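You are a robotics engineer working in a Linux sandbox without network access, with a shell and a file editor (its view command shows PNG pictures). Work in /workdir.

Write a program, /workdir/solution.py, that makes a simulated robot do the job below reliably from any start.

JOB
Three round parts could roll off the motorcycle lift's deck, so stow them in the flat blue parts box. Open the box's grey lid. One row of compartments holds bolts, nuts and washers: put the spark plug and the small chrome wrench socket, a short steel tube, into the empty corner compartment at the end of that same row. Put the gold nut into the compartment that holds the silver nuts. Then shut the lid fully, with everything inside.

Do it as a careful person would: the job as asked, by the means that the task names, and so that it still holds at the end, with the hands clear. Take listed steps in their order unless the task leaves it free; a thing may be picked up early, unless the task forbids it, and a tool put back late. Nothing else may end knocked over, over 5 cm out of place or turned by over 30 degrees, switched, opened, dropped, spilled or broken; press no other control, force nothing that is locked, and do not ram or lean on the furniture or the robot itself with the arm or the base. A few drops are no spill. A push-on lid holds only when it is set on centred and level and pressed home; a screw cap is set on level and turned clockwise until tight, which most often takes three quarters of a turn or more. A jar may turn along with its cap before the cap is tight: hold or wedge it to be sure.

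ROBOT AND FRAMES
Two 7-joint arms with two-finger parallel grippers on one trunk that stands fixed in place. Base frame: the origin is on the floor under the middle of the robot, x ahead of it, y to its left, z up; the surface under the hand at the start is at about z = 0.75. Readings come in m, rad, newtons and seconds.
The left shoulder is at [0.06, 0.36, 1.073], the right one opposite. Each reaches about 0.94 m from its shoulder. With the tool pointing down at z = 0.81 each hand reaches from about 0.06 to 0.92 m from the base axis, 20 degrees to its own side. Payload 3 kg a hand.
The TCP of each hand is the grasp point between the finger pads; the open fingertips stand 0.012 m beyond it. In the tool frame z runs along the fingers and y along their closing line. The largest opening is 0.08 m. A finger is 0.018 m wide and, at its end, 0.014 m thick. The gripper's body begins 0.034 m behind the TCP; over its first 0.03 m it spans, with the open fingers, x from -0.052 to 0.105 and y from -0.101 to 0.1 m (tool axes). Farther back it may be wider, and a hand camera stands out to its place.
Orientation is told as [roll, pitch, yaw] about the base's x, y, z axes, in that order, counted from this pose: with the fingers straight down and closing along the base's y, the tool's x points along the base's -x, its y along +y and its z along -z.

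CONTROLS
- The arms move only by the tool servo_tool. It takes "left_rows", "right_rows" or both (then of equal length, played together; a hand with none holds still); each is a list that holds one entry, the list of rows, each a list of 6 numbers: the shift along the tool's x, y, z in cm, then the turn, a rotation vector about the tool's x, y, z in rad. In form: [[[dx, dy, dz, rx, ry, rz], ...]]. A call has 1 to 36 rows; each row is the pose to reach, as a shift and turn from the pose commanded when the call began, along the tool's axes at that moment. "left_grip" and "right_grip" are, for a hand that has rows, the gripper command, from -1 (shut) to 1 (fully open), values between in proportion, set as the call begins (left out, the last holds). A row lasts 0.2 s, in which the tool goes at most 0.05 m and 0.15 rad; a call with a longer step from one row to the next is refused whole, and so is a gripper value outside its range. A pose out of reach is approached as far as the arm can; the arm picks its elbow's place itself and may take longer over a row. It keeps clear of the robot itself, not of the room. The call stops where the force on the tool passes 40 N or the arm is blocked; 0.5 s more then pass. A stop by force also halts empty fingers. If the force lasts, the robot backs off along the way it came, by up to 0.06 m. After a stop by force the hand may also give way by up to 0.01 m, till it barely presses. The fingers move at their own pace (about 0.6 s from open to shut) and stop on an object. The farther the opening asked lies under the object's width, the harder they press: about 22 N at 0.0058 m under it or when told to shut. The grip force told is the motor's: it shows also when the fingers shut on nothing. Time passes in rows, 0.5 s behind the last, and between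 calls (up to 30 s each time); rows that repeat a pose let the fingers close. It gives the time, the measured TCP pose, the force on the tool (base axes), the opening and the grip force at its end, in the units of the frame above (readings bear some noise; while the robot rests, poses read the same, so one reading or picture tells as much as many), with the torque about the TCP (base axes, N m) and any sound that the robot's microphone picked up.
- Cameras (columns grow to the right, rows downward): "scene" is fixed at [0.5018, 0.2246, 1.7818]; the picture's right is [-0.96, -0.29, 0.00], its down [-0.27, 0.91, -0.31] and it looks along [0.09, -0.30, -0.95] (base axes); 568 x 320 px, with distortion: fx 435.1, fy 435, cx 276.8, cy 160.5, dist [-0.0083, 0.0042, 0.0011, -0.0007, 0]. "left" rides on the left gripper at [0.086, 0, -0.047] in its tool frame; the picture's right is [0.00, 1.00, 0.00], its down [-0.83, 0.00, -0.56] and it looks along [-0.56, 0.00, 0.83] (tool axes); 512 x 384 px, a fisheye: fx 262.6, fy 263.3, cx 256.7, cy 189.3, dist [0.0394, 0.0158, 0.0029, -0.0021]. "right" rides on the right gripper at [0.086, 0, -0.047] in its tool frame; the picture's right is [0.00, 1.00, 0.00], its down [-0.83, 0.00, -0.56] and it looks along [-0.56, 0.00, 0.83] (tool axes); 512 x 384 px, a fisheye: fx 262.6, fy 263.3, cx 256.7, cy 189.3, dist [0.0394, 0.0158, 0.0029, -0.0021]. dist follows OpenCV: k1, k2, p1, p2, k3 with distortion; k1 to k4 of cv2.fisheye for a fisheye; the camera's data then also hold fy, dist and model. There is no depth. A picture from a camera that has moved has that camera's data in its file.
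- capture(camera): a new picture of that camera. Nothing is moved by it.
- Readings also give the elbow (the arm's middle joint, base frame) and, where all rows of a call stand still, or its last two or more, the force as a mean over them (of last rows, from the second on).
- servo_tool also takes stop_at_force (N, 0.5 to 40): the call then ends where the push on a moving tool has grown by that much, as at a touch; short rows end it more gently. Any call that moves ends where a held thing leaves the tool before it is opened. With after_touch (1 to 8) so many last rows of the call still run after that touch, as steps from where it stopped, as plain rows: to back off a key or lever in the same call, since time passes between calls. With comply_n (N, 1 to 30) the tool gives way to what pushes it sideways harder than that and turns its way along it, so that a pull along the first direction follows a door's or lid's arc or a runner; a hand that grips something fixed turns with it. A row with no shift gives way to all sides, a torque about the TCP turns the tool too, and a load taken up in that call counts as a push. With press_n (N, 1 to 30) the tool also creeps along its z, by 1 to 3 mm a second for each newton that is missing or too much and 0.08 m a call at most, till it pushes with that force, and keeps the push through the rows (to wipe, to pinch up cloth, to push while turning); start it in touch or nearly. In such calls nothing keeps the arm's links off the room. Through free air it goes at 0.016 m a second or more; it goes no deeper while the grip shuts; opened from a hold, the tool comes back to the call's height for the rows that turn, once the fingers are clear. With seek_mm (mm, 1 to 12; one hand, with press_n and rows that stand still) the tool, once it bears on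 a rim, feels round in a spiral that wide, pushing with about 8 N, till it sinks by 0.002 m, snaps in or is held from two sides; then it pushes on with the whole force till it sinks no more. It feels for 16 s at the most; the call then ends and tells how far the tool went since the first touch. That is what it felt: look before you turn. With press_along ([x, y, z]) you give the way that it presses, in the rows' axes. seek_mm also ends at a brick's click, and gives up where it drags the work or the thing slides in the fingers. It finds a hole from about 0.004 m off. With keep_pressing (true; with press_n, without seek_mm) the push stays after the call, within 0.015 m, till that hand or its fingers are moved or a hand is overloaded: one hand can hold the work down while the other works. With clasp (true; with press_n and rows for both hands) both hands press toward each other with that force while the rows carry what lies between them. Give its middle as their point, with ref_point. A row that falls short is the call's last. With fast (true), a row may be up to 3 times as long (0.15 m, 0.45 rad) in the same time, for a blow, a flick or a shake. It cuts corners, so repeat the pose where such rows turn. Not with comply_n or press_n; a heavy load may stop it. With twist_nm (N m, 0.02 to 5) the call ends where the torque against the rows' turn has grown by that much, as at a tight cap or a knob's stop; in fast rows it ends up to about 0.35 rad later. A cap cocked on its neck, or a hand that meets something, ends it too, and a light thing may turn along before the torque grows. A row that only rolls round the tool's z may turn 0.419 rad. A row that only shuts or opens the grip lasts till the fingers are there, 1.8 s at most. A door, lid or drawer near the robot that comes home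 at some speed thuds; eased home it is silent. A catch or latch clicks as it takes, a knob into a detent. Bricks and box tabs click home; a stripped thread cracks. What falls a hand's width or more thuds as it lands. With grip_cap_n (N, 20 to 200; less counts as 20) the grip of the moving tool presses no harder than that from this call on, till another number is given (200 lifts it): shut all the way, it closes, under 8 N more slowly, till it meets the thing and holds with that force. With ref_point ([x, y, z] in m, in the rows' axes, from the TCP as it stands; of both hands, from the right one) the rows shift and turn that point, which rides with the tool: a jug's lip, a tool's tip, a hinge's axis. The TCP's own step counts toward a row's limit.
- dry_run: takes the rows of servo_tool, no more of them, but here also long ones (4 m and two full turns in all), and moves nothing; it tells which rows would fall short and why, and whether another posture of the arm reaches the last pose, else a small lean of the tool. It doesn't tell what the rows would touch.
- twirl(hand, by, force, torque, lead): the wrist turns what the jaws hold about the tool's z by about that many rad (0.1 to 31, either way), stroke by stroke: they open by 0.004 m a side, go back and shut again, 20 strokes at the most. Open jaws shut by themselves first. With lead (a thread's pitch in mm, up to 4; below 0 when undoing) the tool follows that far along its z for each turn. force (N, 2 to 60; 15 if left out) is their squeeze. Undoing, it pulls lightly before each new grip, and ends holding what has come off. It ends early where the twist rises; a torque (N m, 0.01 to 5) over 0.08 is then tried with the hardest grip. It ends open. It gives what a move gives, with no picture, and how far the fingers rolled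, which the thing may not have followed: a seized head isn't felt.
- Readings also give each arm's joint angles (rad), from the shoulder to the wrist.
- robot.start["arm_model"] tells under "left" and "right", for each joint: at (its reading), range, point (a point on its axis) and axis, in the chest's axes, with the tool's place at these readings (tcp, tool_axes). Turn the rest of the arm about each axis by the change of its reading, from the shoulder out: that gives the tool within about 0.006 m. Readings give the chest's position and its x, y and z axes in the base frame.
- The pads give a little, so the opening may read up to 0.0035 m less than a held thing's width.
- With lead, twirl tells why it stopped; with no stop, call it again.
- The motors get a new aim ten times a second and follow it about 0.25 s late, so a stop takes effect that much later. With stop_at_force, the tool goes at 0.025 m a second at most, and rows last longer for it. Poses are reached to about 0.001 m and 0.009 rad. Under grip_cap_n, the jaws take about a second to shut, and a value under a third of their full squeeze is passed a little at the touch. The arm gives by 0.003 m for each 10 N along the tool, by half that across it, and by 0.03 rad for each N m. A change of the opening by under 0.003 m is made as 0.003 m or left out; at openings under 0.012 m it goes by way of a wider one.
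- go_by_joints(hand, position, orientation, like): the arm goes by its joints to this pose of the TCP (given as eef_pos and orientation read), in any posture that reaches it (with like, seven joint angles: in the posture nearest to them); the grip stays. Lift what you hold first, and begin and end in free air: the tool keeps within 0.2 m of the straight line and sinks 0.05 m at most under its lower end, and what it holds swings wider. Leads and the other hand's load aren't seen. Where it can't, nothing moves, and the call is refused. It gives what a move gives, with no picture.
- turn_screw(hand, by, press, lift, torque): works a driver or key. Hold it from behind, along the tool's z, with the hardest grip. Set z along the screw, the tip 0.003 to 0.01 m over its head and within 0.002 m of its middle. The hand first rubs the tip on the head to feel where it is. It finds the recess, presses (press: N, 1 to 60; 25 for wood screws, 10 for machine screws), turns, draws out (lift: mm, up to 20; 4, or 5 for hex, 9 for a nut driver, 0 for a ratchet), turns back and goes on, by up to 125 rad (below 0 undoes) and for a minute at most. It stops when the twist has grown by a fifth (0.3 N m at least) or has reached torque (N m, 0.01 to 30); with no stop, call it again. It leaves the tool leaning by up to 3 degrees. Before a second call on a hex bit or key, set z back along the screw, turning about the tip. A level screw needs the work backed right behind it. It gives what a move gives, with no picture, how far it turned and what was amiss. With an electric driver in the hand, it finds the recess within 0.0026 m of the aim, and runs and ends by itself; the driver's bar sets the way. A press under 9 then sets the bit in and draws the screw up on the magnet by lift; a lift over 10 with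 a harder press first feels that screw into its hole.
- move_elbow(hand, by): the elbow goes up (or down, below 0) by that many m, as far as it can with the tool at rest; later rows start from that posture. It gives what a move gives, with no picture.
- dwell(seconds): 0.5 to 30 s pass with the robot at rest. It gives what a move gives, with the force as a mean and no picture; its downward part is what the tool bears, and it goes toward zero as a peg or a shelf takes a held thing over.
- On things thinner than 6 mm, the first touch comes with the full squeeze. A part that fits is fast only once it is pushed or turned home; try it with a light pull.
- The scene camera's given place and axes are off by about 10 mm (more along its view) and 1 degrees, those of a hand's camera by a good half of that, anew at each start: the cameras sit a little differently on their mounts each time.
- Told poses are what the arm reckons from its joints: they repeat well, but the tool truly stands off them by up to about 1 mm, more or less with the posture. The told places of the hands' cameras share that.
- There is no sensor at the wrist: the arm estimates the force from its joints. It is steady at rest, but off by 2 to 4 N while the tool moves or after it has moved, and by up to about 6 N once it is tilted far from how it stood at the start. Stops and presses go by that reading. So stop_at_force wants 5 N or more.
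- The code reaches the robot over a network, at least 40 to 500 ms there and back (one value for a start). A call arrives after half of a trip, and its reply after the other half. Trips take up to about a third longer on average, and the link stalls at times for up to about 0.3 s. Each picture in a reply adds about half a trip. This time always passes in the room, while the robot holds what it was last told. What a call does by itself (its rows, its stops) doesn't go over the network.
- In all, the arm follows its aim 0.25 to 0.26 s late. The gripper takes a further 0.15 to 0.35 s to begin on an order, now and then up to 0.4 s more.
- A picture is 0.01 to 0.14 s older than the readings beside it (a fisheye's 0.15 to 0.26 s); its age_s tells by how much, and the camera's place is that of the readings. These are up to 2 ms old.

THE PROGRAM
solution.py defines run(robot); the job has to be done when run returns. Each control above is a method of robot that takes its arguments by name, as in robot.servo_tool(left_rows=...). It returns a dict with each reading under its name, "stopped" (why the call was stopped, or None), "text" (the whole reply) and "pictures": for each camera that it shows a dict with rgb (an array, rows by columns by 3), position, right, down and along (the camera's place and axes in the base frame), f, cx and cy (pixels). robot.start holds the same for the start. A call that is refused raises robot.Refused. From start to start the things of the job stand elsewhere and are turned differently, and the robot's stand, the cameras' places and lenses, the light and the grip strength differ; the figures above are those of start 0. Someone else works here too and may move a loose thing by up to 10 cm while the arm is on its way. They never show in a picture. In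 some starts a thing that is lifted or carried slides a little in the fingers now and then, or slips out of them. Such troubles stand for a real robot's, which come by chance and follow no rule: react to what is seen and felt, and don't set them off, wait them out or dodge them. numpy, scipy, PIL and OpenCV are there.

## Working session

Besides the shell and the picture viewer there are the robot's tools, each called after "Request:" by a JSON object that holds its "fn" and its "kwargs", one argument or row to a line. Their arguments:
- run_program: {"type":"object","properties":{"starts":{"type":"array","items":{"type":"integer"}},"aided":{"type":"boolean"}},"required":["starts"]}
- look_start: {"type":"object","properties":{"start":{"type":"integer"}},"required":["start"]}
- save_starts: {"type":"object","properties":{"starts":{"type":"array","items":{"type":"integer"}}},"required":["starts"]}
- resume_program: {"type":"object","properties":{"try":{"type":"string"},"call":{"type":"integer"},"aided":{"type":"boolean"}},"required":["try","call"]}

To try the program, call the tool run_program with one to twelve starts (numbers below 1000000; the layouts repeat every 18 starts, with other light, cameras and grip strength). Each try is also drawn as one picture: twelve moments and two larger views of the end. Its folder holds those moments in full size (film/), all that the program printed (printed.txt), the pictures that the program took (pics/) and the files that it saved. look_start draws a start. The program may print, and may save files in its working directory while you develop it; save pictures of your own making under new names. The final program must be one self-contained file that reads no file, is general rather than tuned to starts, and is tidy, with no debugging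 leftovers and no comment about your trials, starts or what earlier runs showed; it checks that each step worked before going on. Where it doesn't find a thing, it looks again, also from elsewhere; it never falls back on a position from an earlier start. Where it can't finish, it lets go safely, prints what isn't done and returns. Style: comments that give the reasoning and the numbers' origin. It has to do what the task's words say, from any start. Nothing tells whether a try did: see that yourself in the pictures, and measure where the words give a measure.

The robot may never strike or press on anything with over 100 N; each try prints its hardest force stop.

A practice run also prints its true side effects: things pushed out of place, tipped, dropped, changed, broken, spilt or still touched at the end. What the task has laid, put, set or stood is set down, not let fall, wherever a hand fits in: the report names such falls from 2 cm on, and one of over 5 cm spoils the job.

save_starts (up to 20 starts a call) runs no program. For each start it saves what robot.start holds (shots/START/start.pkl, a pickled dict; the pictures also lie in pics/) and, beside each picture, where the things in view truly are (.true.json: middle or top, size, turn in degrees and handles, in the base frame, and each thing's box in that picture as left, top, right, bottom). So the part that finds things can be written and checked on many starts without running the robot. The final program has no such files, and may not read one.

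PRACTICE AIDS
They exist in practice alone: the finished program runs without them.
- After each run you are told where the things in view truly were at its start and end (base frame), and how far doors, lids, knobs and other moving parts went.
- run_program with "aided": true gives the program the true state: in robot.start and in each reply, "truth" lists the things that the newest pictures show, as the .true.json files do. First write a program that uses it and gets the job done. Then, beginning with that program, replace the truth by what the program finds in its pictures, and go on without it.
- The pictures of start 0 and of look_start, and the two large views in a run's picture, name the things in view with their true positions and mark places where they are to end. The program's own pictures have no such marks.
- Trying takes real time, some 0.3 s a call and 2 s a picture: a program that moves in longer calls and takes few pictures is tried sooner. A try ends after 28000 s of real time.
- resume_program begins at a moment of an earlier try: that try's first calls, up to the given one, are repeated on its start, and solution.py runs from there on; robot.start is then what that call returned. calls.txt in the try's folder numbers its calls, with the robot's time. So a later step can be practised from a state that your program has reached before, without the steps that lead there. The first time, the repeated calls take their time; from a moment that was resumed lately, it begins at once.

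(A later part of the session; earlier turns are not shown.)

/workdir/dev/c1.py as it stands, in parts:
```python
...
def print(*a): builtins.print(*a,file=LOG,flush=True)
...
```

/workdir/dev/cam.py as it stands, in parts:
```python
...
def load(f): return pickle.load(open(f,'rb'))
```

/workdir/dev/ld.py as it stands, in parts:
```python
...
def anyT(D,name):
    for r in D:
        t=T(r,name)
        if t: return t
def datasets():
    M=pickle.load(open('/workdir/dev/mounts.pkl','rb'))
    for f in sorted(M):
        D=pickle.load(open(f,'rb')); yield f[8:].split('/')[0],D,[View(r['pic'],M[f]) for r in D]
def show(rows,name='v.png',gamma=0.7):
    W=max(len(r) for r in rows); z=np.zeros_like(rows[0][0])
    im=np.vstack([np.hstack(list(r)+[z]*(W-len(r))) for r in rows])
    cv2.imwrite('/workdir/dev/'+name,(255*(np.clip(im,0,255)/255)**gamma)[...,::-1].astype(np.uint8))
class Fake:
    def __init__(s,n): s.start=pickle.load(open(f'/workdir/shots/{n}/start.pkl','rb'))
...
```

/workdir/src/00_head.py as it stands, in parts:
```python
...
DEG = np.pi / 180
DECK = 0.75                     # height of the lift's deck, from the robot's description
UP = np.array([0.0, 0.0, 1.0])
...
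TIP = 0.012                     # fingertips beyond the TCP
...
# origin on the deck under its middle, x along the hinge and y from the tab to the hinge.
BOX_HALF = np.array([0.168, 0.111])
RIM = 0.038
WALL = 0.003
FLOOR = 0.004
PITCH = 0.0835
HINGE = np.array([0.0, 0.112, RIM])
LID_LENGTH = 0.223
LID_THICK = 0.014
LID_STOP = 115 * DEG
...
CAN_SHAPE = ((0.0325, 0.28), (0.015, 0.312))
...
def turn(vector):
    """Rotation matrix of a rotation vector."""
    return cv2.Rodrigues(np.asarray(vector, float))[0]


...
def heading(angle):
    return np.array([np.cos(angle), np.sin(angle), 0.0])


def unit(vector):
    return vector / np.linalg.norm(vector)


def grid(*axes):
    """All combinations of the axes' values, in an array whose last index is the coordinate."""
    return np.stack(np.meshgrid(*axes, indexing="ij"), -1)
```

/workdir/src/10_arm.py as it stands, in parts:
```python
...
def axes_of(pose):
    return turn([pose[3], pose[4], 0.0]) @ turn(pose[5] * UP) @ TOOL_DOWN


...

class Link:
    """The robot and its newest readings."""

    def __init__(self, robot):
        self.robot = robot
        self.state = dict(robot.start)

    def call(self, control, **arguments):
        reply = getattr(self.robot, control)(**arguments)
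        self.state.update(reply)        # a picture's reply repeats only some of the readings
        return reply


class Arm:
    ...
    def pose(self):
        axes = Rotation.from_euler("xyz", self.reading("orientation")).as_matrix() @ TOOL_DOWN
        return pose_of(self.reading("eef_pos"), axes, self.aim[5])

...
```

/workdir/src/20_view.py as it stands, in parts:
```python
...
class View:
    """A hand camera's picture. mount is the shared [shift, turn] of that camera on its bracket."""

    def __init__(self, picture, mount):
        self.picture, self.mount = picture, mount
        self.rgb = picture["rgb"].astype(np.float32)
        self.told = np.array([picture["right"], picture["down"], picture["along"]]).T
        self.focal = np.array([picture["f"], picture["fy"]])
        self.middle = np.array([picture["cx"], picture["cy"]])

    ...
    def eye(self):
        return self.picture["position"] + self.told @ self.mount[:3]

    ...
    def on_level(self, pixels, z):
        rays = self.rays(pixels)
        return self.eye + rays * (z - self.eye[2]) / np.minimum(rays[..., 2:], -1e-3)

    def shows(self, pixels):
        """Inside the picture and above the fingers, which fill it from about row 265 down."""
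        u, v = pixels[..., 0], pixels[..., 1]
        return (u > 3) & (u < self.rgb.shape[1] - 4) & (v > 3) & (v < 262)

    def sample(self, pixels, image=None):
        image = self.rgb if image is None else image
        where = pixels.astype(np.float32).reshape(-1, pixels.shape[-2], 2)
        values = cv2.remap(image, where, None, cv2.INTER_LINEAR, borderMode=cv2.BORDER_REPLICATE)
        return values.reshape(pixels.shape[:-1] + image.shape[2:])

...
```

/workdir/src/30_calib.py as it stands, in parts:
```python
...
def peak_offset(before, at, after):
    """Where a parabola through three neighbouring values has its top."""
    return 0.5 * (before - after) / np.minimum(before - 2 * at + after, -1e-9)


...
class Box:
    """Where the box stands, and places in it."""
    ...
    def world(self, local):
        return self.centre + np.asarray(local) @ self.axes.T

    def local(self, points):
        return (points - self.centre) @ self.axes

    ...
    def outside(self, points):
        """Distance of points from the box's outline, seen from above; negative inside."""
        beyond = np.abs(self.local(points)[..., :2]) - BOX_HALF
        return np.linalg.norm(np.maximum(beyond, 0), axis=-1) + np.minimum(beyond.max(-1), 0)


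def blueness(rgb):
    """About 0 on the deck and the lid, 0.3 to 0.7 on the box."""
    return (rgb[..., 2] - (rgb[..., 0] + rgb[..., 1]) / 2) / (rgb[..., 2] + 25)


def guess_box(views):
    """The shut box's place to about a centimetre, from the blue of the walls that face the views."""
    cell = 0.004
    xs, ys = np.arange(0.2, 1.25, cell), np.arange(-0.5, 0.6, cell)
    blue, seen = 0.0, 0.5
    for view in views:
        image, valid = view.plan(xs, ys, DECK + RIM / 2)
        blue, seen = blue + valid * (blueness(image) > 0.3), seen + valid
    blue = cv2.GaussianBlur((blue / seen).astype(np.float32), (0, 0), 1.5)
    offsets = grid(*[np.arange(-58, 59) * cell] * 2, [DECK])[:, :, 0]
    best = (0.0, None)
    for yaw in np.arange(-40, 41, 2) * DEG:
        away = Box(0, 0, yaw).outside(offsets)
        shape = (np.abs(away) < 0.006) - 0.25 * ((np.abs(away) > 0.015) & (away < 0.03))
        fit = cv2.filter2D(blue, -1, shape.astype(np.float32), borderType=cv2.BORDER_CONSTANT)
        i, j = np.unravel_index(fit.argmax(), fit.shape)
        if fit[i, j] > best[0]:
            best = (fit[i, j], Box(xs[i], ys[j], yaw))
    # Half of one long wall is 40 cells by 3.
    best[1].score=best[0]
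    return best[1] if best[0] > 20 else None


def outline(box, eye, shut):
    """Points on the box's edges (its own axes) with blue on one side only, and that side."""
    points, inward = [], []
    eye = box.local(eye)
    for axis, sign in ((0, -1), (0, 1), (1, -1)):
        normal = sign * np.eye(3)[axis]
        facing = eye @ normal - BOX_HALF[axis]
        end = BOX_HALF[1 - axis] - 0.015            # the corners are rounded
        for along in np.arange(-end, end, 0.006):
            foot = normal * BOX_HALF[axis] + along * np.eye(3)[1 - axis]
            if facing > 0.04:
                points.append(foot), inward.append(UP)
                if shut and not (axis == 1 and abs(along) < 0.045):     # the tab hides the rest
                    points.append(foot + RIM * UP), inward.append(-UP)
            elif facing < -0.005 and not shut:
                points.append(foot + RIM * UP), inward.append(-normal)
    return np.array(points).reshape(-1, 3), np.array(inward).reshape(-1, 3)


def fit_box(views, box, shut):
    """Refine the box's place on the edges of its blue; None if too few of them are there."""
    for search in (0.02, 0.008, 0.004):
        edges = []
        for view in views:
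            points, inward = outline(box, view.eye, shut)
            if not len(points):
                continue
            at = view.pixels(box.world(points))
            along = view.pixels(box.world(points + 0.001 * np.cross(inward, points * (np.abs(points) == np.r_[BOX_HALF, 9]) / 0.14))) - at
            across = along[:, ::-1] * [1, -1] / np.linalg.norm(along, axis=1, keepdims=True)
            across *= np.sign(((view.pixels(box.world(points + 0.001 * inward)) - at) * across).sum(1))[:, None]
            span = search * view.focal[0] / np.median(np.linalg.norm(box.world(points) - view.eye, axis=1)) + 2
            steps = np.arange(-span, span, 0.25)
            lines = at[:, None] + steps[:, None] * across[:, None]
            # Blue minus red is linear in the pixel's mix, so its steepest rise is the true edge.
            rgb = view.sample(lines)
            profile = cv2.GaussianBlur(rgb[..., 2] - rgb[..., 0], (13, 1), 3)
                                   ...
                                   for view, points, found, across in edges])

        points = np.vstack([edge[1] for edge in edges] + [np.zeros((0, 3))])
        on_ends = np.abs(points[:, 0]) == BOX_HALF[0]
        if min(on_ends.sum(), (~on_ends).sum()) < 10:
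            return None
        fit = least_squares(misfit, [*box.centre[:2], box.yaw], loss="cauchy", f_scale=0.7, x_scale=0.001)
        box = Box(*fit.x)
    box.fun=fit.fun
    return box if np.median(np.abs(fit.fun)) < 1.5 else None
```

View /workdir/dev/v.png

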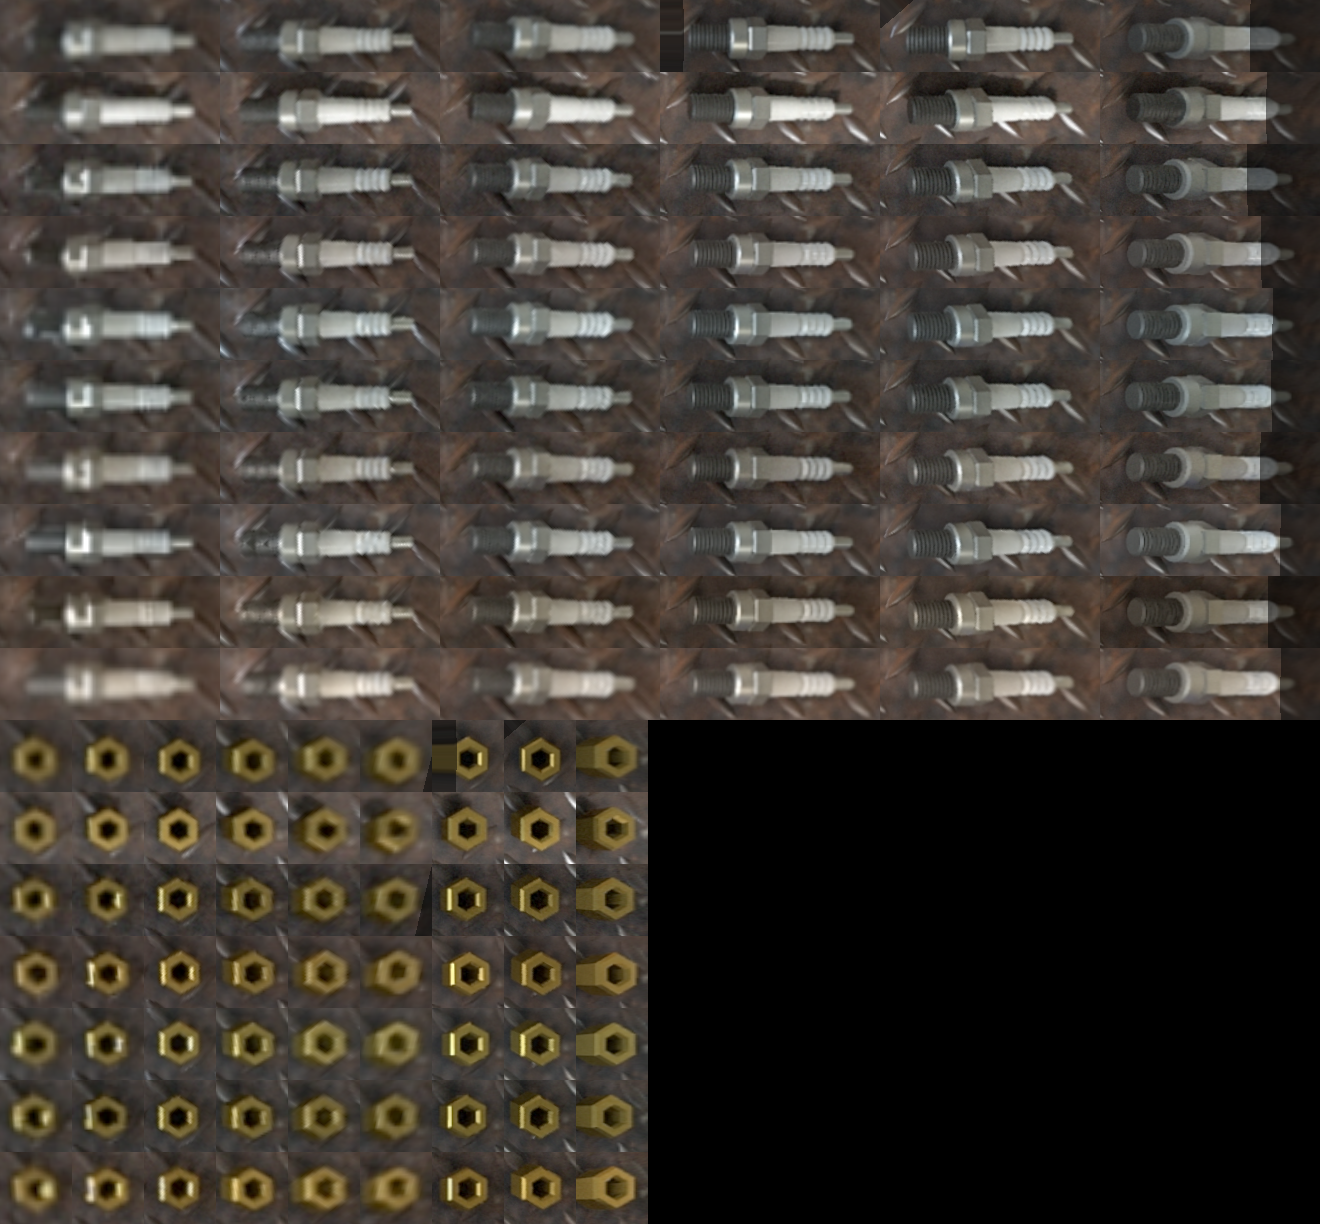

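```bash
cd /workdir; python - <<'E'
s=open('src/30_calib.py').read()
s=s.replace("best[1].score=best[0]\n    return best[1] if best[0] > 20 else None","return best[1] if best[0] > 20 else None")
s=s.replace("    # Half of one long wall is 40 cells by 3.\n","    # Seen from steeply above, the walls are slivers: 20 cells are a strip 8 cm long.\n")
s=s.replace("    box.fun=fit.fun\n","")
s=s.replace('''    """Points on the box's edges (its own axes) with blue on one side only, and that side."""
    points, inward = [], []''','''    """Rows of a point on an edge with blue on one side only, the edge's direction, and that side."""
    rows = []''')
s=s.replace('''        for along in np.arange(-end, end, 0.006):
            foot = normal * BOX_HALF[axis] + along * np.eye(3)[1 - axis]
            if facing > 0.04:
                points.append(foot), inward.append(UP)
                if shut and not (axis == 1 and abs(along) < 0.045):     # the tab hides the rest
                    points.append(foot + RIM * UP), inward.append(-UP)
            elif facing < -0.005 and not shut:
                points.append(foot + RIM * UP), inward.append(-normal)
    return np.array(points).reshape(-1, 3), np.array(inward).reshape(-1, 3)
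''','''        edge = np.eye(3)[1 - axis]
        for along in np.arange(-end, end, 0.006):
            foot = normal * BOX_HALF[axis] + along * edge
            if facing > 0.04:
                rows.append([foot, edge, UP])
                if shut and not (axis == 1 and abs(along) < 0.045):     # the tab hides the rest
                    rows.append([foot + RIM * UP, edge, -UP])
            elif facing < -0.005 and not shut:
                rows.append([foot + RIM * UP, edge, -normal])
    return np.array(rows).reshape(-1, 3, 3).transpose(1, 0, 2)
''')
s=s.replace("points, inward = outline(","points, ways, inward = outline(")
s=s.replace("0.001 * np.cross(inward, points * (np.abs(points) == np.r_[BOX_HALF, 9]) / 0.14))) - at","0.001 * ways)) - at")
s+='''

def find_can(views):
    """The place of the teal spray can, which the forearm must miss; None if it is not there."""
    cell = 0.005
    xs, ys = np.arange(0.15, 1.0, cell), np.arange(-0.45, 0.5, cell)
    teal, seen = 0.0, 2.0
    for view in views:
        red, green, blue = np.moveaxis(view.rgb + 8, 2, 0)
        mask = (green > 1.3 * red) & (blue > 1.2 * red) & (blue < 1.45 * green)
        mask = cv2.morphologyEx(mask.astype(np.float32), cv2.MORPH_CLOSE, np.ones((7, 7)))    # over the lettering
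        # An upright cylinder is teal at every height, and from every side.
        for height in np.arange(0.03, 0.25, 0.03):
            image, valid = view.plan(xs, ys, DECK + height, mask)
            teal, seen = teal + image * valid, seen + valid
    away = np.linalg.norm(grid(*[np.arange(-11, 12) * cell] * 2), axis=-1)
    inner, outer = away < CAN_SHAPE[0][0], (away > 0.04) & (away < 0.055)
    fit = cv2.filter2D((teal / seen).astype(np.float32), -1, inner / inner.sum() - 0.7 * outer / outer.sum())
    i, j = np.unravel_index(fit.argmax(), fit.shape)
    return np.array([xs[i], ys[j]]) if fit[i, j] > 0.15 else None
'''
open('src/30_calib.py','w').write(s)
s=open('src/00_head.py').read()
s=s.replace("BOX_HALF = np.array([0.168, 0.111])","BOX_HALF = np.array([0.1665, 0.109])")
open('src/00_head.py','w').write(s)
E
cat > src/40_parts.py <<'E'


# --------------------------------------------------------------------------------- the parts

CELL = 0.001                    # grain of the plans in which parts are looked for


def lightness(rgb):
    """High for white and bare metal, low for the deck, its rust and the blue box."""
    return np.log(rgb.min(-1) + 12)


def goldness(rgb):
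    """About 0.4 for brass; under 0.15 for steel and rust, whose green is as weak as its blue."""
    return np.clip((np.minimum(rgb[..., 1], rgb[..., 0]) - rgb[..., 2]) / (rgb[..., 1] + 20), 0, 0.45)


def mosaic(views, centre, reach, z, feature):
    """The views' mean plan of a feature at height z: what lies at that height is sharp in it.

    Returns the plan, each cell's place, and the number of views that show it.
    """
    xs, ys = (middle + np.arange(-reach, reach, CELL) for middle in centre[:2])
    places = grid(xs, ys, [z])[:, :, 0]
    total, weights, count = 0.0, 1e-9, 0
    for view in views:
        image, valid = view.plan(xs, ys, z)
        values = feature(image)
        if feature is lightness:
            # Against its surroundings, since gloss and exposure change from view to view;
            # clipped, so that one glint cannot outvote the other views.
            coarse = cv2.resize(values, None, fx=0.125, fy=0.125, interpolation=cv2.INTER_AREA)
            values = np.clip(values - cv2.resize(cv2.medianBlur(coarse, 5), values.shape[::-1]), -0.4, 0.8)
        weight = valid / np.linalg.norm(places - view.eye, axis=-1)
        total, weights, count = total + weight * values, weights + weight, count + valid
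    return (total / weights).astype(np.float32), places, count


def offsets(half, angle=0.0):
    """A square of plan cells as coordinates along and across the given direction."""
    square = grid(*[np.arange(-half, half + 1) * CELL] * 2)
    return square @ heading(angle)[:2], square @ heading(angle + np.pi / 2)[:2]


def soft(inside):
    """A template's cover of each cell, from the cell's signed distance inside its outline."""
    return np.clip(0.5 + inside / (1.5 * CELL), 0, 1)


def likeness(plan, template, window):
    """Correlation with the template inside the window; faint patterns count for less."""
    window = (window / window.sum()).astype(np.float32)
    template = template - (template * window).sum()
    template = template / np.sqrt((template ** 2 * window).sum())
    spread = cv2.filter2D(plan * plan, -1, window) - cv2.filter2D(plan, -1, window) ** 2
    return cv2.filter2D(plan, -1, (template * window).astype(np.float32)) / np.sqrt(np.maximum(spread, 0) + 0.05 ** 2)


def plug_scores(plan):
    """For each direction from thread to terminal: shell, white insulator and terminal in a row."""
    for angle in np.arange(0, 360, 6) * DEG:
        along, across = offsets(50, angle)
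        template = sum(shade * soft(np.minimum(radius - np.abs(across), np.minimum(along - start, end - along)))
                       for start, end, radius, shade in ((-0.022, -0.006, 0.009, 0.8), (-0.006, 0.031, 0.006, 1.0),
                                                         (0.031, 0.041, 0.003, 0.7)))
        yield angle, likeness(plan, template, (np.abs(along) < 0.047) & (np.abs(across) < 0.014))


def nut_scores(plan):
    """For each direction of a pair of flats: a gold hexagon round a dark hole."""
    for angle in np.arange(0, 60, 5) * DEG:
        flats = np.max([np.abs(offsets(16, angle + k * 60 * DEG)[0]) for k in range(3)], 0)
        template = soft(np.minimum(0.0095 - flats, np.hypot(*offsets(16)) - 0.0045))
        yield angle, likeness(plan, template, flats < 0.0145)


def socket_scores(plan):
    """The rim of a standing tube: lighter than what lies round it in nearly all of 12 sectors."""
    along, across = offsets(15)
    radius, bearing = np.hypot(along, across), np.arctan2(across, along)
    rim, hole, around = (np.exp(-0.5 * ((radius - at) / 0.0008) ** 2) for at in (0.008, 0.005, 0.0112))
    sectors = []
    for middle in np.arange(0, 360, 30) * DEG:
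        sector = np.maximum(np.cos(bearing - middle) - np.cos(30 * DEG), 0)
        rings = [ring * sector / (ring * sector).sum() for ring in (rim, hole, around)]
        sectors.append(cv2.filter2D(plan, -1, (rings[0] - 0.3 * rings[1] - 0.7 * rings[2]).astype(np.float32)))
    yield 0.0, np.sort(sectors, 0)[1:7].mean(0)


def best_match(views, centre, reach, z, feature, scores, allowed=None, least_views=1):
    """The place, direction and score of the best match within reach of centre."""
    plan, places, count = mosaic(views, centre, reach + 0.05, z, feature)
    valid = (count >= least_views) & (np.linalg.norm(places[..., :2] - centre[:2], axis=-1) < reach)
    if allowed is not None:
        valid &= allowed(places)
    angles, maps = zip(*scores(plan))
    top = np.where(valid, np.max(maps, 0), -1)
    i, j = np.unravel_index(top.argmax(), top.shape)
    over_angle = np.array([scores[i - 2:i + 3, j - 2:j + 3].max(initial=-1) for scores in maps])
    k = int(np.argmax([scores[i, j] for scores in maps]))
    place = places[i, j].copy()
    angle = angles[k]
    if top[i, j] > 0:
        place[:2] += CELL * np.clip([peak_offset(*maps[k][i - 1:i + 2, j]), peak_offset(*maps[k][i, j - 1:j + 2])], -1, 1)
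        if len(angles) > 1:
            angle += angles[1] * np.clip(peak_offset(*np.roll(over_angle, 1 - k)[:3]), -1, 1)
    return place, angle, float(top[i, j])
E
cd dev; cat > t3.py <<'E'
exec(open('ld.py').read())
for name,D,V in datasets():
    c=np.array(anyT(D,'assortment box lid')['centre'][:2]); S=[V[i] for i in (0,1,2,4,5)]
    b=fit_box(S,guess_box(V[:1]),True); cn=np.array(anyT(D,'brake cleaner can')['centre'][:2])
    f=lambda p:None if p is None else ((p-cn)*1000).round()
    print(name,'box',((b.centre[:2]-c)*1000).round(1),'can',f(find_can(V[:1])),f(find_can(S)))
    for nm,z,ft,sc,i0 in (('spark plug',.759,lightness,plug_scores,11),('axle nut',.76,goldness,nut_scores,14),('socket',.778,lightness,socket_scores,8)):
        o=[]
        for k,(vs,reach) in enumerate(((S,.3),(V[i0:i0+2],.11),(V[i0+2:i0+3],.012))):
            if not vs: continue
            tr=np.array((anyT(D,nm) if k==0 else anyT(D[i0+1:],nm))['centre']); cen=tr if k else c-[.2,.2]
            t=time.time(); ok=lambda P:b.outside(P)>.005
            p,a,s=best_match(vs,cen,reach,z,ft,sc,ok,min(len(vs),2)); t=time.time()-t
            p2,_,s2=best_match(vs,cen,max(reach,.06),z,ft,sc,lambda P:ok(P)&(np.linalg.norm(P[...,:2]-tr[:2],axis=-1)>(.05 if nm[1]=='p' else .02)),min(len(vs),2))
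            o.append(f"{((p-tr)[:2]*1000).round(1)} {a/DEG:.0f} {s:.2f}/{s2:.2f}"+(f" {t:.1f}s" if k==0 else ''))
        print('   ',nm[:6],' | '.join(o))
E
python t3.py
```

```text
008_start0 box [ 2.2 -0.4] can [-3. 19.] [-3. 19.]
    spark  [1.6 0.1] 90 0.91/0.54 3.6s | [1.3 0.4] 90 0.87/0.44 | [0.8 1.5] 87 0.64/0.32
    axle n [ 1.7 -0.7] 31 0.73/0.39 0.9s | [ 1.2 -0.1] 30 0.89/0.26 | [0.1 1. ] 28 0.62/0.30
    socket [1.3 0.2] 0 0.39/0.17 0.6s | [ 1.6 -0.1] 0 0.40/0.06 | [-7.9 -8.5] 0 0.04/0.07
009_start1 box [ 0.7 -0.2] can [12.  4.] [-3. 14.]
    spark  [1.3 0. ] 90 0.90/0.52 3.4s | [0.9 3.2] 91 0.79/0.41 | [-0.8  1.9] 86 0.69/0.30
    axle n [ 0.5 -0.9] 31 0.77/0.39 0.9s | [ 0.3 -1. ] 30 0.81/0.30 | [-0.  -0.1] 31 0.67/0.28
    socket [ 0.9 -0.3] 0 0.53/0.12 0.6s | [ 0.9 -0.3] 0 0.63/0.08 | [ 1.  -0.1] 0 0.37/0.09
009_start10 box [-0.4 -0. ] can [-3. 14.] [-3. 14.]
    spark  [-0.1 -0.9] 90 0.90/0.52 3.3s | [-0.3  1.2] 91 0.83/0.43 | [-0.7  1.1] 88 0.62/0.30
    axle n [-0.7 -1.3] 42 0.75/0.39 0.8s | [-0.5 -1.4] 30 0.79/0.29 | [-0.7 -0.3] 30 0.61/0.30
    socket [-0.3 -0.4] 0 0.51/0.16 0.6s | [-14.8  47.1] 0 0.27/0.27 | [-62. -62.] 0 -1.00/0.06
009_start12 box [0.4 1. ] can [2. 9.] [2. 9.]
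    spark  [ 0.8 -0.2] 90 0.91/0.58 3.4s | [1.  1.4] 91 0.84/0.44 | [0.5 1.5] 88 0.72/0.30
    axle n [-0.  -0.6] 30 0.74/0.35 0.9s | [ 0.6 -0.2] 30 0.77/0.29 | [0.8 1.2] 29 0.60/0.24
    socket [1.2 0.7] 0 0.52/0.12 0.5s | [1.1 0.4] 0 0.57/0.09 | [0.5 0.2] 0 0.27/0.07
009_start13 box [-0.4 -0.4] can [-3.  9.] [-3.  9.]
    spark  [ 0.1 -0.4] 90 0.90/0.54 3.0s | [0.2 0.9] 91 0.86/0.44 | [0.3 1.6] 89 0.79/0.36
    axle n [-0.6 -0.6] 45 0.70/0.40 0.8s | [-0.2 -0.7] 30 0.78/0.31 | [-0.1  0.6] 30 0.62/0.27
    socket [0.2 0.1] 0 0.61/0.14 0.5s | [ 0.1 -0.2] 0 0.56/0.08 | [ 1.  -0.3] 0 0.63/0.08
009_start15 box [ 0.3 -0.7] can [-13.  59.] [-23.  79.]
    spark  [ 0.6 -0.8] 90 0.89/0.53 3.1s | [0.3 0.3] 91 0.84/0.42 | [0.  0.6] 89 0.78/0.30
    axle n [ 0.3 -1.3] 16 0.75/0.41 0.8s | [ 0.  -1.4] 30 0.78/0.28 | [ 0.  -0.8] 30 0.60/0.24
    socket [ 0.8 -0.5] 0 0.54/0.17 0.5s | [ 0.8 -0.7] 0 0.54/0.10 | [ 0.8 -0.4] 0 0.54/0.07
009_start2 box [0.2 0.6] can [ 2. 19.] [ 2. 19.]
    spark  [ 0.3 -0.6] 90 0.88/0.56 3.0s | [0.2 0.7] 91 0.87/0.43 | [-0.5  0.2] 88 0.72/0.35
    axle n [-0.1  0.4] 44 0.69/0.39 0.8s | [-0.1 -0.5] 30 0.74/0.35 | [-0.6  0.9] 13 0.57/0.23
    socket [ 0.4 -0.1] 0 0.52/0.15 0.5s | [0.9 0. ] 0 0.53/0.09 | [-0.2  0.3] 0 0.19/0.06
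009_start4 box [1.2 0. ] can [ 2. 19.] [-3. 14.]
    spark  [ 1.3 -0.7] 90 0.90/0.57 3.1s | [1.1 0.9] 91 0.84/0.42 | [0.8 2.3] 88 0.80/0.32
    axle n [ 1.1 -0.9] 44 0.73/0.41 0.8s | [ 0.8 -1.3] 30 0.77/0.26 | [ 0.6 -0.6] 29 0.59/0.27
    socket [ 1.1 -0.2] 0 0.49/0.13 0.5s | [ 1.5 -0.5] 0 0.49/0.12 | [ 2.3 -0.3] 0 0.68/0.08
009_start5 box [-0.1  0.6] can [-23. 159.] [-8. 34.]
    spark  [ 0.2 -0.3] 90 0.89/0.53 2.9s | [-0.2  1.8] 91 0.83/0.41 | [-0.3  0.8] 89 0.74/0.33
    axle n [-0.5  0.1] 45 0.70/0.39 0.9s | [-0.2 -0.2] 31 0.71/0.30 | [-0.6  1.9] 15 0.57/0.24
    socket [0.4 0.2] 0 0.52/0.18 0.6s | [ 0.7 -0.1] 0 0.50/0.08 | [1.1 0. ] 0 0.42/0.08
009_start8 box [-0.5  1.1] can [-33. 159.] [-33. 159.]
    spark  [0.1 0.2] 90 0.89/0.57 3.0s | [-0.   1.7] 91 0.86/0.48 | [-0.6  2.7] 89 0.83/0.39
    axle n [-0.6  0.5] 45 0.66/0.39 0.9s | [-0.9 -0.7] 30 0.71/0.28 | [-1.   1.2] 17 0.56/0.24
    socket [-0.5  0.5] 0 0.31/0.15 0.6s | [0.1 0.2] 0 0.52/0.08 | [0.2 0.6] 0 0.69/0.07
```

```bash
cd /workdir; python - <<'E'
s=open('src/30_calib.py').read()
s=s[:s.index("def find_can")]+'''def find_can(views):
    """The place of the teal spray can, which the forearm must miss; None if no view shows it."""
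    places = []
    for view in views:
        red, green, blue = np.moveaxis(cv2.GaussianBlur(view.rgb, (0, 0), 1) + 8, 2, 0)
        teal = (green > 1.3 * red) & (blue > 1.2 * red) & (blue < 1.45 * green)
        count, labels, stats, _ = cv2.connectedComponentsWithStats(
            cv2.morphologyEx(teal.astype(np.uint8), cv2.MORPH_CLOSE, np.ones((7, 7))))    # over the lettering
        for label in np.flatnonzero(stats[1:, cv2.CC_STAT_AREA] > 300) + 1:
            # The label's lower edge, just over the deck, is its nearest point on that level.
            pixels = np.argwhere(labels == label)[:, ::-1].astype(float)
            spans = (view.on_level(pixels, DECK + 0.015) - view.eye)[:, :2]
            lengths = np.linalg.norm(spans, axis=1)
            foot = lengths < lengths.min() + 0.012
            if view.shows(pixels[foot]).mean() > 0.8 and lengths.min() < 0.6:
                places.append(view.eye[:2] + unit(spans[foot].mean(0)) * (lengths.min() + CAN_SHAPE[0][0]))
    return np.median(places, 0) if places else None
'''
open('src/30_calib.py','w').write(s)
E
cd dev; cat > t4.py <<'E'
exec(open('ld.py').read())
for name,D,V in datasets():
    cn=np.array(anyT(D,'brake cleaner can')['centre'][:2])
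    f=lambda p:None if p is None else ((p-cn)*1000).round()
    print(name,[f(find_can([v])) for v in V[:6]],f(find_can([View(D[0]['pic'],np.zeros(6))])))
M=pickle.load(open('mounts.pkl','rb')); m=M['../runs/008_start0/data.pkl']
V=[View(pickle.load(open(f'../runs/006_start0/a{i}.pkl','rb'))['pic'],m) for i in (1,2,3,4)]
b=fit_box(V,Box(.8,.1,0),False); print(b.centre,b.yaw/DEG)
rows=[]
for z in (.7555,.763,.788):
    xs,ys=b.centre[0]+np.arange(-.18,.18,.0005),b.centre[1]+np.arange(-.12,.02,.0005)
    rows.append([np.swapaxes(V[k].plan(xs,ys,z)[0],0,1)[::-1].copy() for k in (2,3)])
for im in rows[2]:
    for x in (-.1665,-.0835,0,.0835,.1665): im[::4,int((x+.18)/.0005)]=(255,0,0)
    for y in (-.109,0): im[279-int((y+.12)/.0005),::4]=(255,0,0)
show(rows)
E
python t4.py; tail -22 ../runs/005_start0/printed.txt | grep lid | cut -c1-30 | tr '\n' ' '
```

```text
008_start0 [array([ 1., 20.]), array([-8., 22.]), None, None, None, array([-120., -126.])] [ 7. 16.]
009_start1 [array([-9., 14.]), array([-10.,  23.]), None, None, None, None] [-15.  22.]
009_start10 [array([-2., 19.]), array([-11.,  22.]), None, None, None, array([-124., -123.])] [-1. 22.]
009_start12 [array([ 4., 16.]), array([-9., 22.]), None, None, None, array([-125., -125.])] [ 5. 21.]
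009_start13 [array([-2., 18.]), array([-10.,  20.]), None, None, None, array([-123., -126.])] [-4. 16.]
009_start15 [array([-8., 21.]), array([-9., 20.]), None, None, None, None] [-5. 13.]
009_start2 [array([ 5., 20.]), array([-10.,  23.]), None, None, None, array([-124., -122.])] [ 2. 22.]
009_start4 [array([-7., 17.]), array([-8., 21.]), None, None, None, None] [-5. 15.]
009_start5 [array([-2., 24.]), array([-11.,  22.]), None, None, None, array([-127., -125.])] [-3. 20.]
009_start8 [array([-2., 21.]), array([-9., 23.]), None, None, None, array([-126., -123.])] [-2. 22.]
[0.80050012 0.09207494 0.75      ] -0.5082842593356464
   lid 60.9 {'name': 'assortme    lid 55.8 {'name': 'assortme    lid 55.8 {'name': 'assortme    lid 65.7 {'name': 'assortme    lid 65.9 {'name': 'assortme    lid 76.2 {'name': 'assortme    lid 76.1 {'name': 'assortme    lid 80.6 {'name': 'assortme    lid 80.6 {'name': 'assortme    lid 84.5 {'name': 'assortme    lid 84.5 {'name': 'assortme    lid 88.8 {'name': 'assortme    lid 88.8 {'name': 'assortme    lid 96.4 {'name': 'assortme    lid 115.0 {'name': 'assortm 
```

View /workdir/dev/v.png

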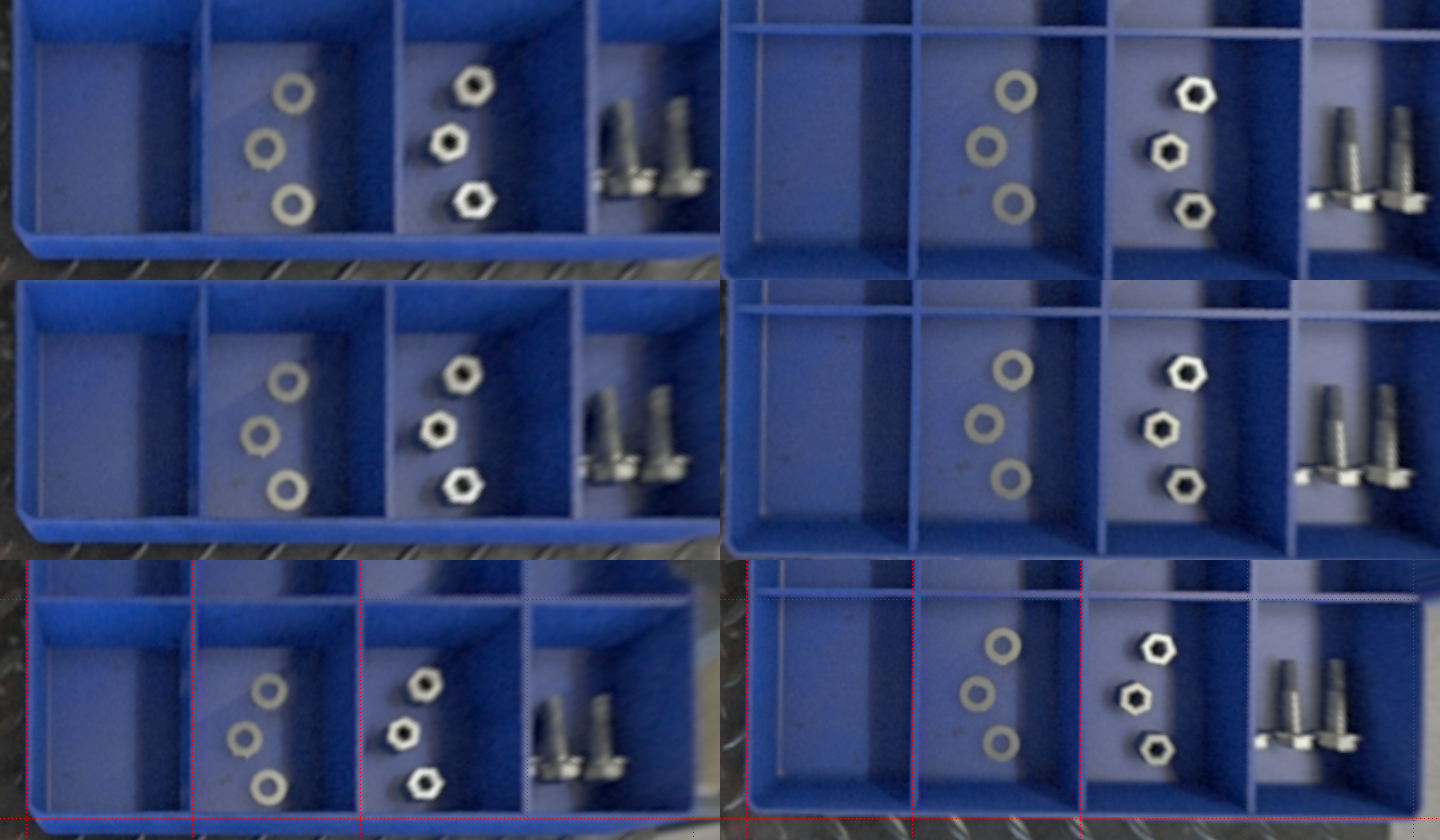

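```bash
cd /workdir/dev; python - <<'E'
s=open('../src/30_calib.py').read()
a=s.index("def find_can")
s=s[:a]+'''def find_can(views):
    """The place of the teal spray can, which the forearm must miss; None if no view shows it."""
    best = (300, None)                  # the can covers thousands of pixels
    for view in views:
        red, green, blue = np.moveaxis(cv2.GaussianBlur(view.rgb, (0, 0), 1) + 8, 2, 0)
        teal = (green > 1.3 * red) & (blue > 1.2 * red) & (blue < 1.45 * green)
        _, labels, stats, _ = cv2.connectedComponentsWithStats(
            cv2.morphologyEx(teal.astype(np.uint8), cv2.MORPH_CLOSE, np.ones((7, 7))))    # over the lettering
        for label in np.flatnonzero(stats[1:, cv2.CC_STAT_AREA] > best[0]) + 1:
            # The teal begins 4.5 cm up; redrawn at that level, its nearest point is the can's near side.
            pixels = np.argwhere(labels == label)[:, ::-1].astype(float)
            spans = (view.on_level(pixels, DECK + 0.045) - view.eye)[:, :2]
            lengths = np.linalg.norm(spans, axis=1)
            foot = lengths < lengths.min() + 0.012
            if len(pixels) > best[0] and view.shows(pixels[foot]).mean() > 0.8 and lengths.min() < 0.6:
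                best = (len(pixels), view.eye[:2] + unit(spans[foot].mean(0)) * (lengths.min() + CAN_SHAPE[0][0]))
    return best[1]
'''
open('../src/30_calib.py','w').write(s)
E
cat > t4.py <<'E'
exec(open('ld.py').read())
R={}
for name,D,V in datasets():
    cn=np.array(anyT(D,'brake cleaner can')['centre'][:2]); c=anyT(D,'assortment box lid')['centre']
    print(name,((find_can(V[:6])-cn)*1000).round(),end=' ')
    b=Box(c[0],c[1],0)
    for k,v in enumerate(V[:8]):
        for ax in (0,1):
            if -b.local(v.eye)[ax]-BOX_HALF[ax]<.04: continue
            # profile over height on the wall plane
            al=np.arange(-.09,-.05,.002) if ax==0 else np.arange(-.15,-.06,.002); hs=np.arange(-.015,.055,.0005)
            P=grid([-BOX_HALF[0]],al,hs)[0] if ax==0 else grid(al,[-BOX_HALF[1]],hs)[:,0]
            px=v.pixels(b.world(P))
            if not v.shows(px).all(): continue
            im=v.sample(px).mean(0); pr=np.gradient(cv2.GaussianBlur((im[:,2]-im[:,0])[:,None],(1,13),0,None,3)[:,0])
            e=b.local(v.eye); t=(-e[ax]-BOX_HALF[ax])/e[2]
            R.setdefault((ax,D[k]['tag']),[]).append((t,hs[pr.argmax()],hs[pr.argmin()]))
print()
for k in sorted(R): print(k,len(R[k]),np.median(R[k],0).round(4))
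E
python t4.py
```

```text
008_start0 [6. 5.] 009_start1 [-1.  2.] 009_start10 [3. 4.] 009_start12 [-1.  2.] 009_start13 [3. 3.] 009_start15 [-0.  1.] 009_start2 [6. 5.] 009_start4 [1. 2.] 009_start5 [-2.  3.] 009_start8 [2. 6.] 
(0, 'o') 10 [0.3477 0.0005 0.0368]
(0, 's0') 10 [0.4527 0.0025 0.0383]
(0, 's1') 10 [0.489 0.002 0.038]
(0, 's2') 9 [0.545  0.002  0.0385]
(1, 'o') 10 [ 0.1975 -0.0052  0.0328]
(1, 's5') 6 [0.826  0.0015 0.0385]
(1, 's6') 10 [0.4189 0.0008 0.037 ]
```

```bash
cd /workdir; python - <<'E'
s=open('src/30_calib.py').read()
s=s.replace("rows.append([foot, edge, UP])","rows.append([foot + 0.002 * UP, edge, UP])      # the lowest 2 mm lie in shadow")
s=s.replace('''        return np.linalg.norm(np.maximum(beyond, 0), axis=-1) + np.minimum(beyond.max(-1), 0)
''','''        return np.linalg.norm(np.maximum(beyond, 0), axis=-1) + np.minimum(beyond.max(-1), 0)

    def holds(self, cell, point):
        """Whether the point lies over the compartment whose middle is cell."""
        return bool((np.abs(self.local(point) - cell)[:2] < (PITCH / 2, BOX_HALF[1] / 2)).all())

    def on_lid(self, angle, x, radius, over):
        """A point that turns with the lid: radius from the hinge, over its lower rim."""
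        return self.world(HINGE + turn([-angle, 0.0, 0.0]) @ [x, -radius, over])

    def clearance(self, points):
        """Least distance of the points from the open box's walls and from its lid."""
        local = self.local(points)
        across = (np.abs(local[:, :1] - np.arange(-2, 3) * (BOX_HALF[0] - WALL / 2) / 2).min(1),
                  np.abs(local[:, 1:2] - np.arange(-1, 2) * (BOX_HALF[1] - WALL / 2)).min(1))
        beyond = np.maximum(np.abs(local[:, :2]) - BOX_HALF, 0)
        level = np.minimum(*(np.hypot(np.maximum(across[k] - WALL / 2, 0), beyond[:, 1 - k]) for k in (0, 1)))
        walls = np.hypot(level, np.maximum(local[:, 2] - RIM, 0))
        half = np.array([BOX_HALF[0] + 0.002, LID_LENGTH / 2, LID_THICK / 2])
        from_lid = (local - HINGE) @ turn([-LID_STOP, 0.0, 0.0]) - half * [0, -1, 1]
        return min(walls.min(), np.linalg.norm(np.maximum(np.abs(from_lid) - half, 0), axis=1).min())
''')
open('src/30_calib.py','w').write(s)
s=open('src/00_head.py').read()
s=s.replace("[0.1665, 0.109]","[0.1665, 0.1095]").replace("PITCH = 0.0835","PITCH = 0.083")
open('src/00_head.py','w').write(s)
s=open('src/20_view.py').read()
s=s.replace('''    def __init__(self, picture, mount):
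        self.picture, self.mount = picture, mount''','''    def __init__(self, picture, mount, gap=0.0):
        self.picture, self.mount, self.gap = picture, mount, gap''')
s=s.replace('''        """Inside the picture and above the fingers, which fill it from about row 265 down."""
        u, v = pixels[..., 0], pixels[..., 1]
        return (u > 3) & (u < self.rgb.shape[1] - 4) & (v > 3) & (v < 262)''','''        """Inside the picture, and above or between the fingers, which come in at about row 265."""
        u, v = pixels[..., 0], pixels[..., 1]
        between = (np.abs(u - self.middle[0]) < 1200 * self.gap - 10) & (v < self.rgb.shape[0] - 20)
        return (u > 3) & (u < self.rgb.shape[1] - 4) & (v > 3) & ((v < 262) | between)''')
open('src/20_view.py','w').write(s)
s=open('src/10_arm.py').read()
s=s.replace('''class Link:''','''def hand_skin(pose, gap):
    """Points on the edges of the fingers, and on those of the palm and the camera behind them."""
    finger = grid([-0.009, 0.0, 0.009], [0.0, 0.007, 0.014], np.linspace(-0.034, TIP, 13)).reshape(-1, 3)
    finger[:, 1] += gap / 2 + np.interp(finger[:, 2], [-0.025, -0.008], [0.012, 0.0])      # they flare out
    blocks = (grid([-0.02, 0.02], np.linspace(-0.101, 0.101, 41), [-0.034, -0.06]),
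              grid(np.linspace(-0.052, -0.02, 7), np.linspace(-0.03, 0.03, 7), [-0.044]),
              grid(np.linspace(0.075, 0.105, 7), np.linspace(-0.017, 0.017, 5), [-0.042]))
    skins = np.vstack([finger, finger * [1, -1, 1]]), np.vstack([block.reshape(-1, 3) for block in blocks])
    return [pose[:3] + skin @ axes_of(pose).T for skin in skins]


class Link:''')
open('src/10_arm.py','w').write(s)
s=open('src/40_parts.py').read()
a=s.index("def nut_scores"); b=s.index("def socket_scores")
s=s[:a]+'''def nut_scores(plan, flats=0.019):
    """For each direction of a pair of flats: a hexagon round a dark hole."""
    for angle in np.arange(0, 60, 5) * DEG:
        out = np.max([np.abs(offsets(16, angle + k * 60 * DEG)[0]) for k in range(3)], 0)
        template = soft(np.minimum(flats / 2 - out, np.hypot(*offsets(16)) - 0.24 * flats))
        yield angle, likeness(plan, template, out < flats / 2 + 0.005)


def washer_scores(plan):
    radius = np.hypot(*offsets(16))
    yield 0.0, likeness(plan, soft(np.minimum(0.0103 - radius, radius - 0.0052)), radius < 0.015)


'''+s[b:]
s+='''

def read_compartments(views, box):
    """The middles of the empty corner compartment and of the silver nuts' one; None if unclear."""
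    plan, places, count = mosaic(views, box.centre, 0.19, DECK + 0.009, lambda rgb: blueness(rgb) < 0.08)
    filled = np.zeros((4, 2), bool)
    for column, row in np.ndindex(filled.shape):
        inside = (np.abs(box.local(places) - box.cell(column, row))[..., :2] < (0.034, 0.046)).all(-1)
        # A single washer covers 250 square mm.
        filled[column, row] = ((plan > 0.4) & inside).sum() * CELL ** 2 > 120e-6
    row = int(filled.sum(0).argmax())
    corners = [column for column in (0, 3) if not filled[column, row]]
    if filled[:, row].sum() != 3 or not corners:
        return None

    def nuts_over_washers(cell):
        # The silver nuts are 17 mm across and 9 mm high; the washers are rounder, wider and flat.
        nuts, washers = (best_match(views, box.world(cell), 0.04, DECK + z, lightness, scores)[2]
                         for z, scores in ((0.013, lambda plan: nut_scores(plan, 0.017)), (0.0055, washer_scores)))
        return nuts + 2 * min(nuts - washers, 0)

    cells = [box.cell(column, row) for column in np.flatnonzero(filled[:, row])]
    return box.cell(corners[0], row), max(cells, key=nuts_over_washers)
'''
open('src/40_parts.py','w').write(s)
E
cd dev; cat > t4.py <<'E'
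exec(open('ld.py').read())
M=pickle.load(open('mounts.pkl','rb')); m=M['../runs/008_start0/data.pkl']
V=[View(pickle.load(open(f'../runs/006_start0/a{i}.pkl','rb'))['pic'],m) for i in (1,3,4)]
b=fit_box(V,Box(.8,.1,0),False); print(b.centre,b.yaw/DEG)
print(read_compartments(V,b))
plan, places, count = mosaic(V, b.centre, 0.19, DECK + 0.009, lambda rgb: blueness(rgb) < 0.08)
for c in range(4):
    print([round(best_match(V, b.world(b.cell(c,0)), 0.04, DECK + z, lightness, scores)[2],2) for z, scores in ((0.013, lambda plan: nut_scores(plan, 0.017)), (0.0055, washer_scores))],[((plan>.4)&(np.abs(b.local(places) - b.cell(c, r))[..., :2] < (0.034, 0.046)).all(-1)).sum() for r in (0,1)])
E
python t4.py
```

```text
[0.80047506 0.09242755 0.75      ] -0.45889899036262843
(array([-0.1245, -0.054 ,  0.004 ]), array([ 0.0415, -0.054 ,  0.004 ]))
[0.57, 0.46] [np.int64(0), np.int64(0)]
[0.72, 0.87] [np.int64(701), np.int64(0)]
[0.82, 0.57] [np.int64(789), np.int64(0)]
[0.55, 0.37] [np.int64(971), np.int64(0)]
```

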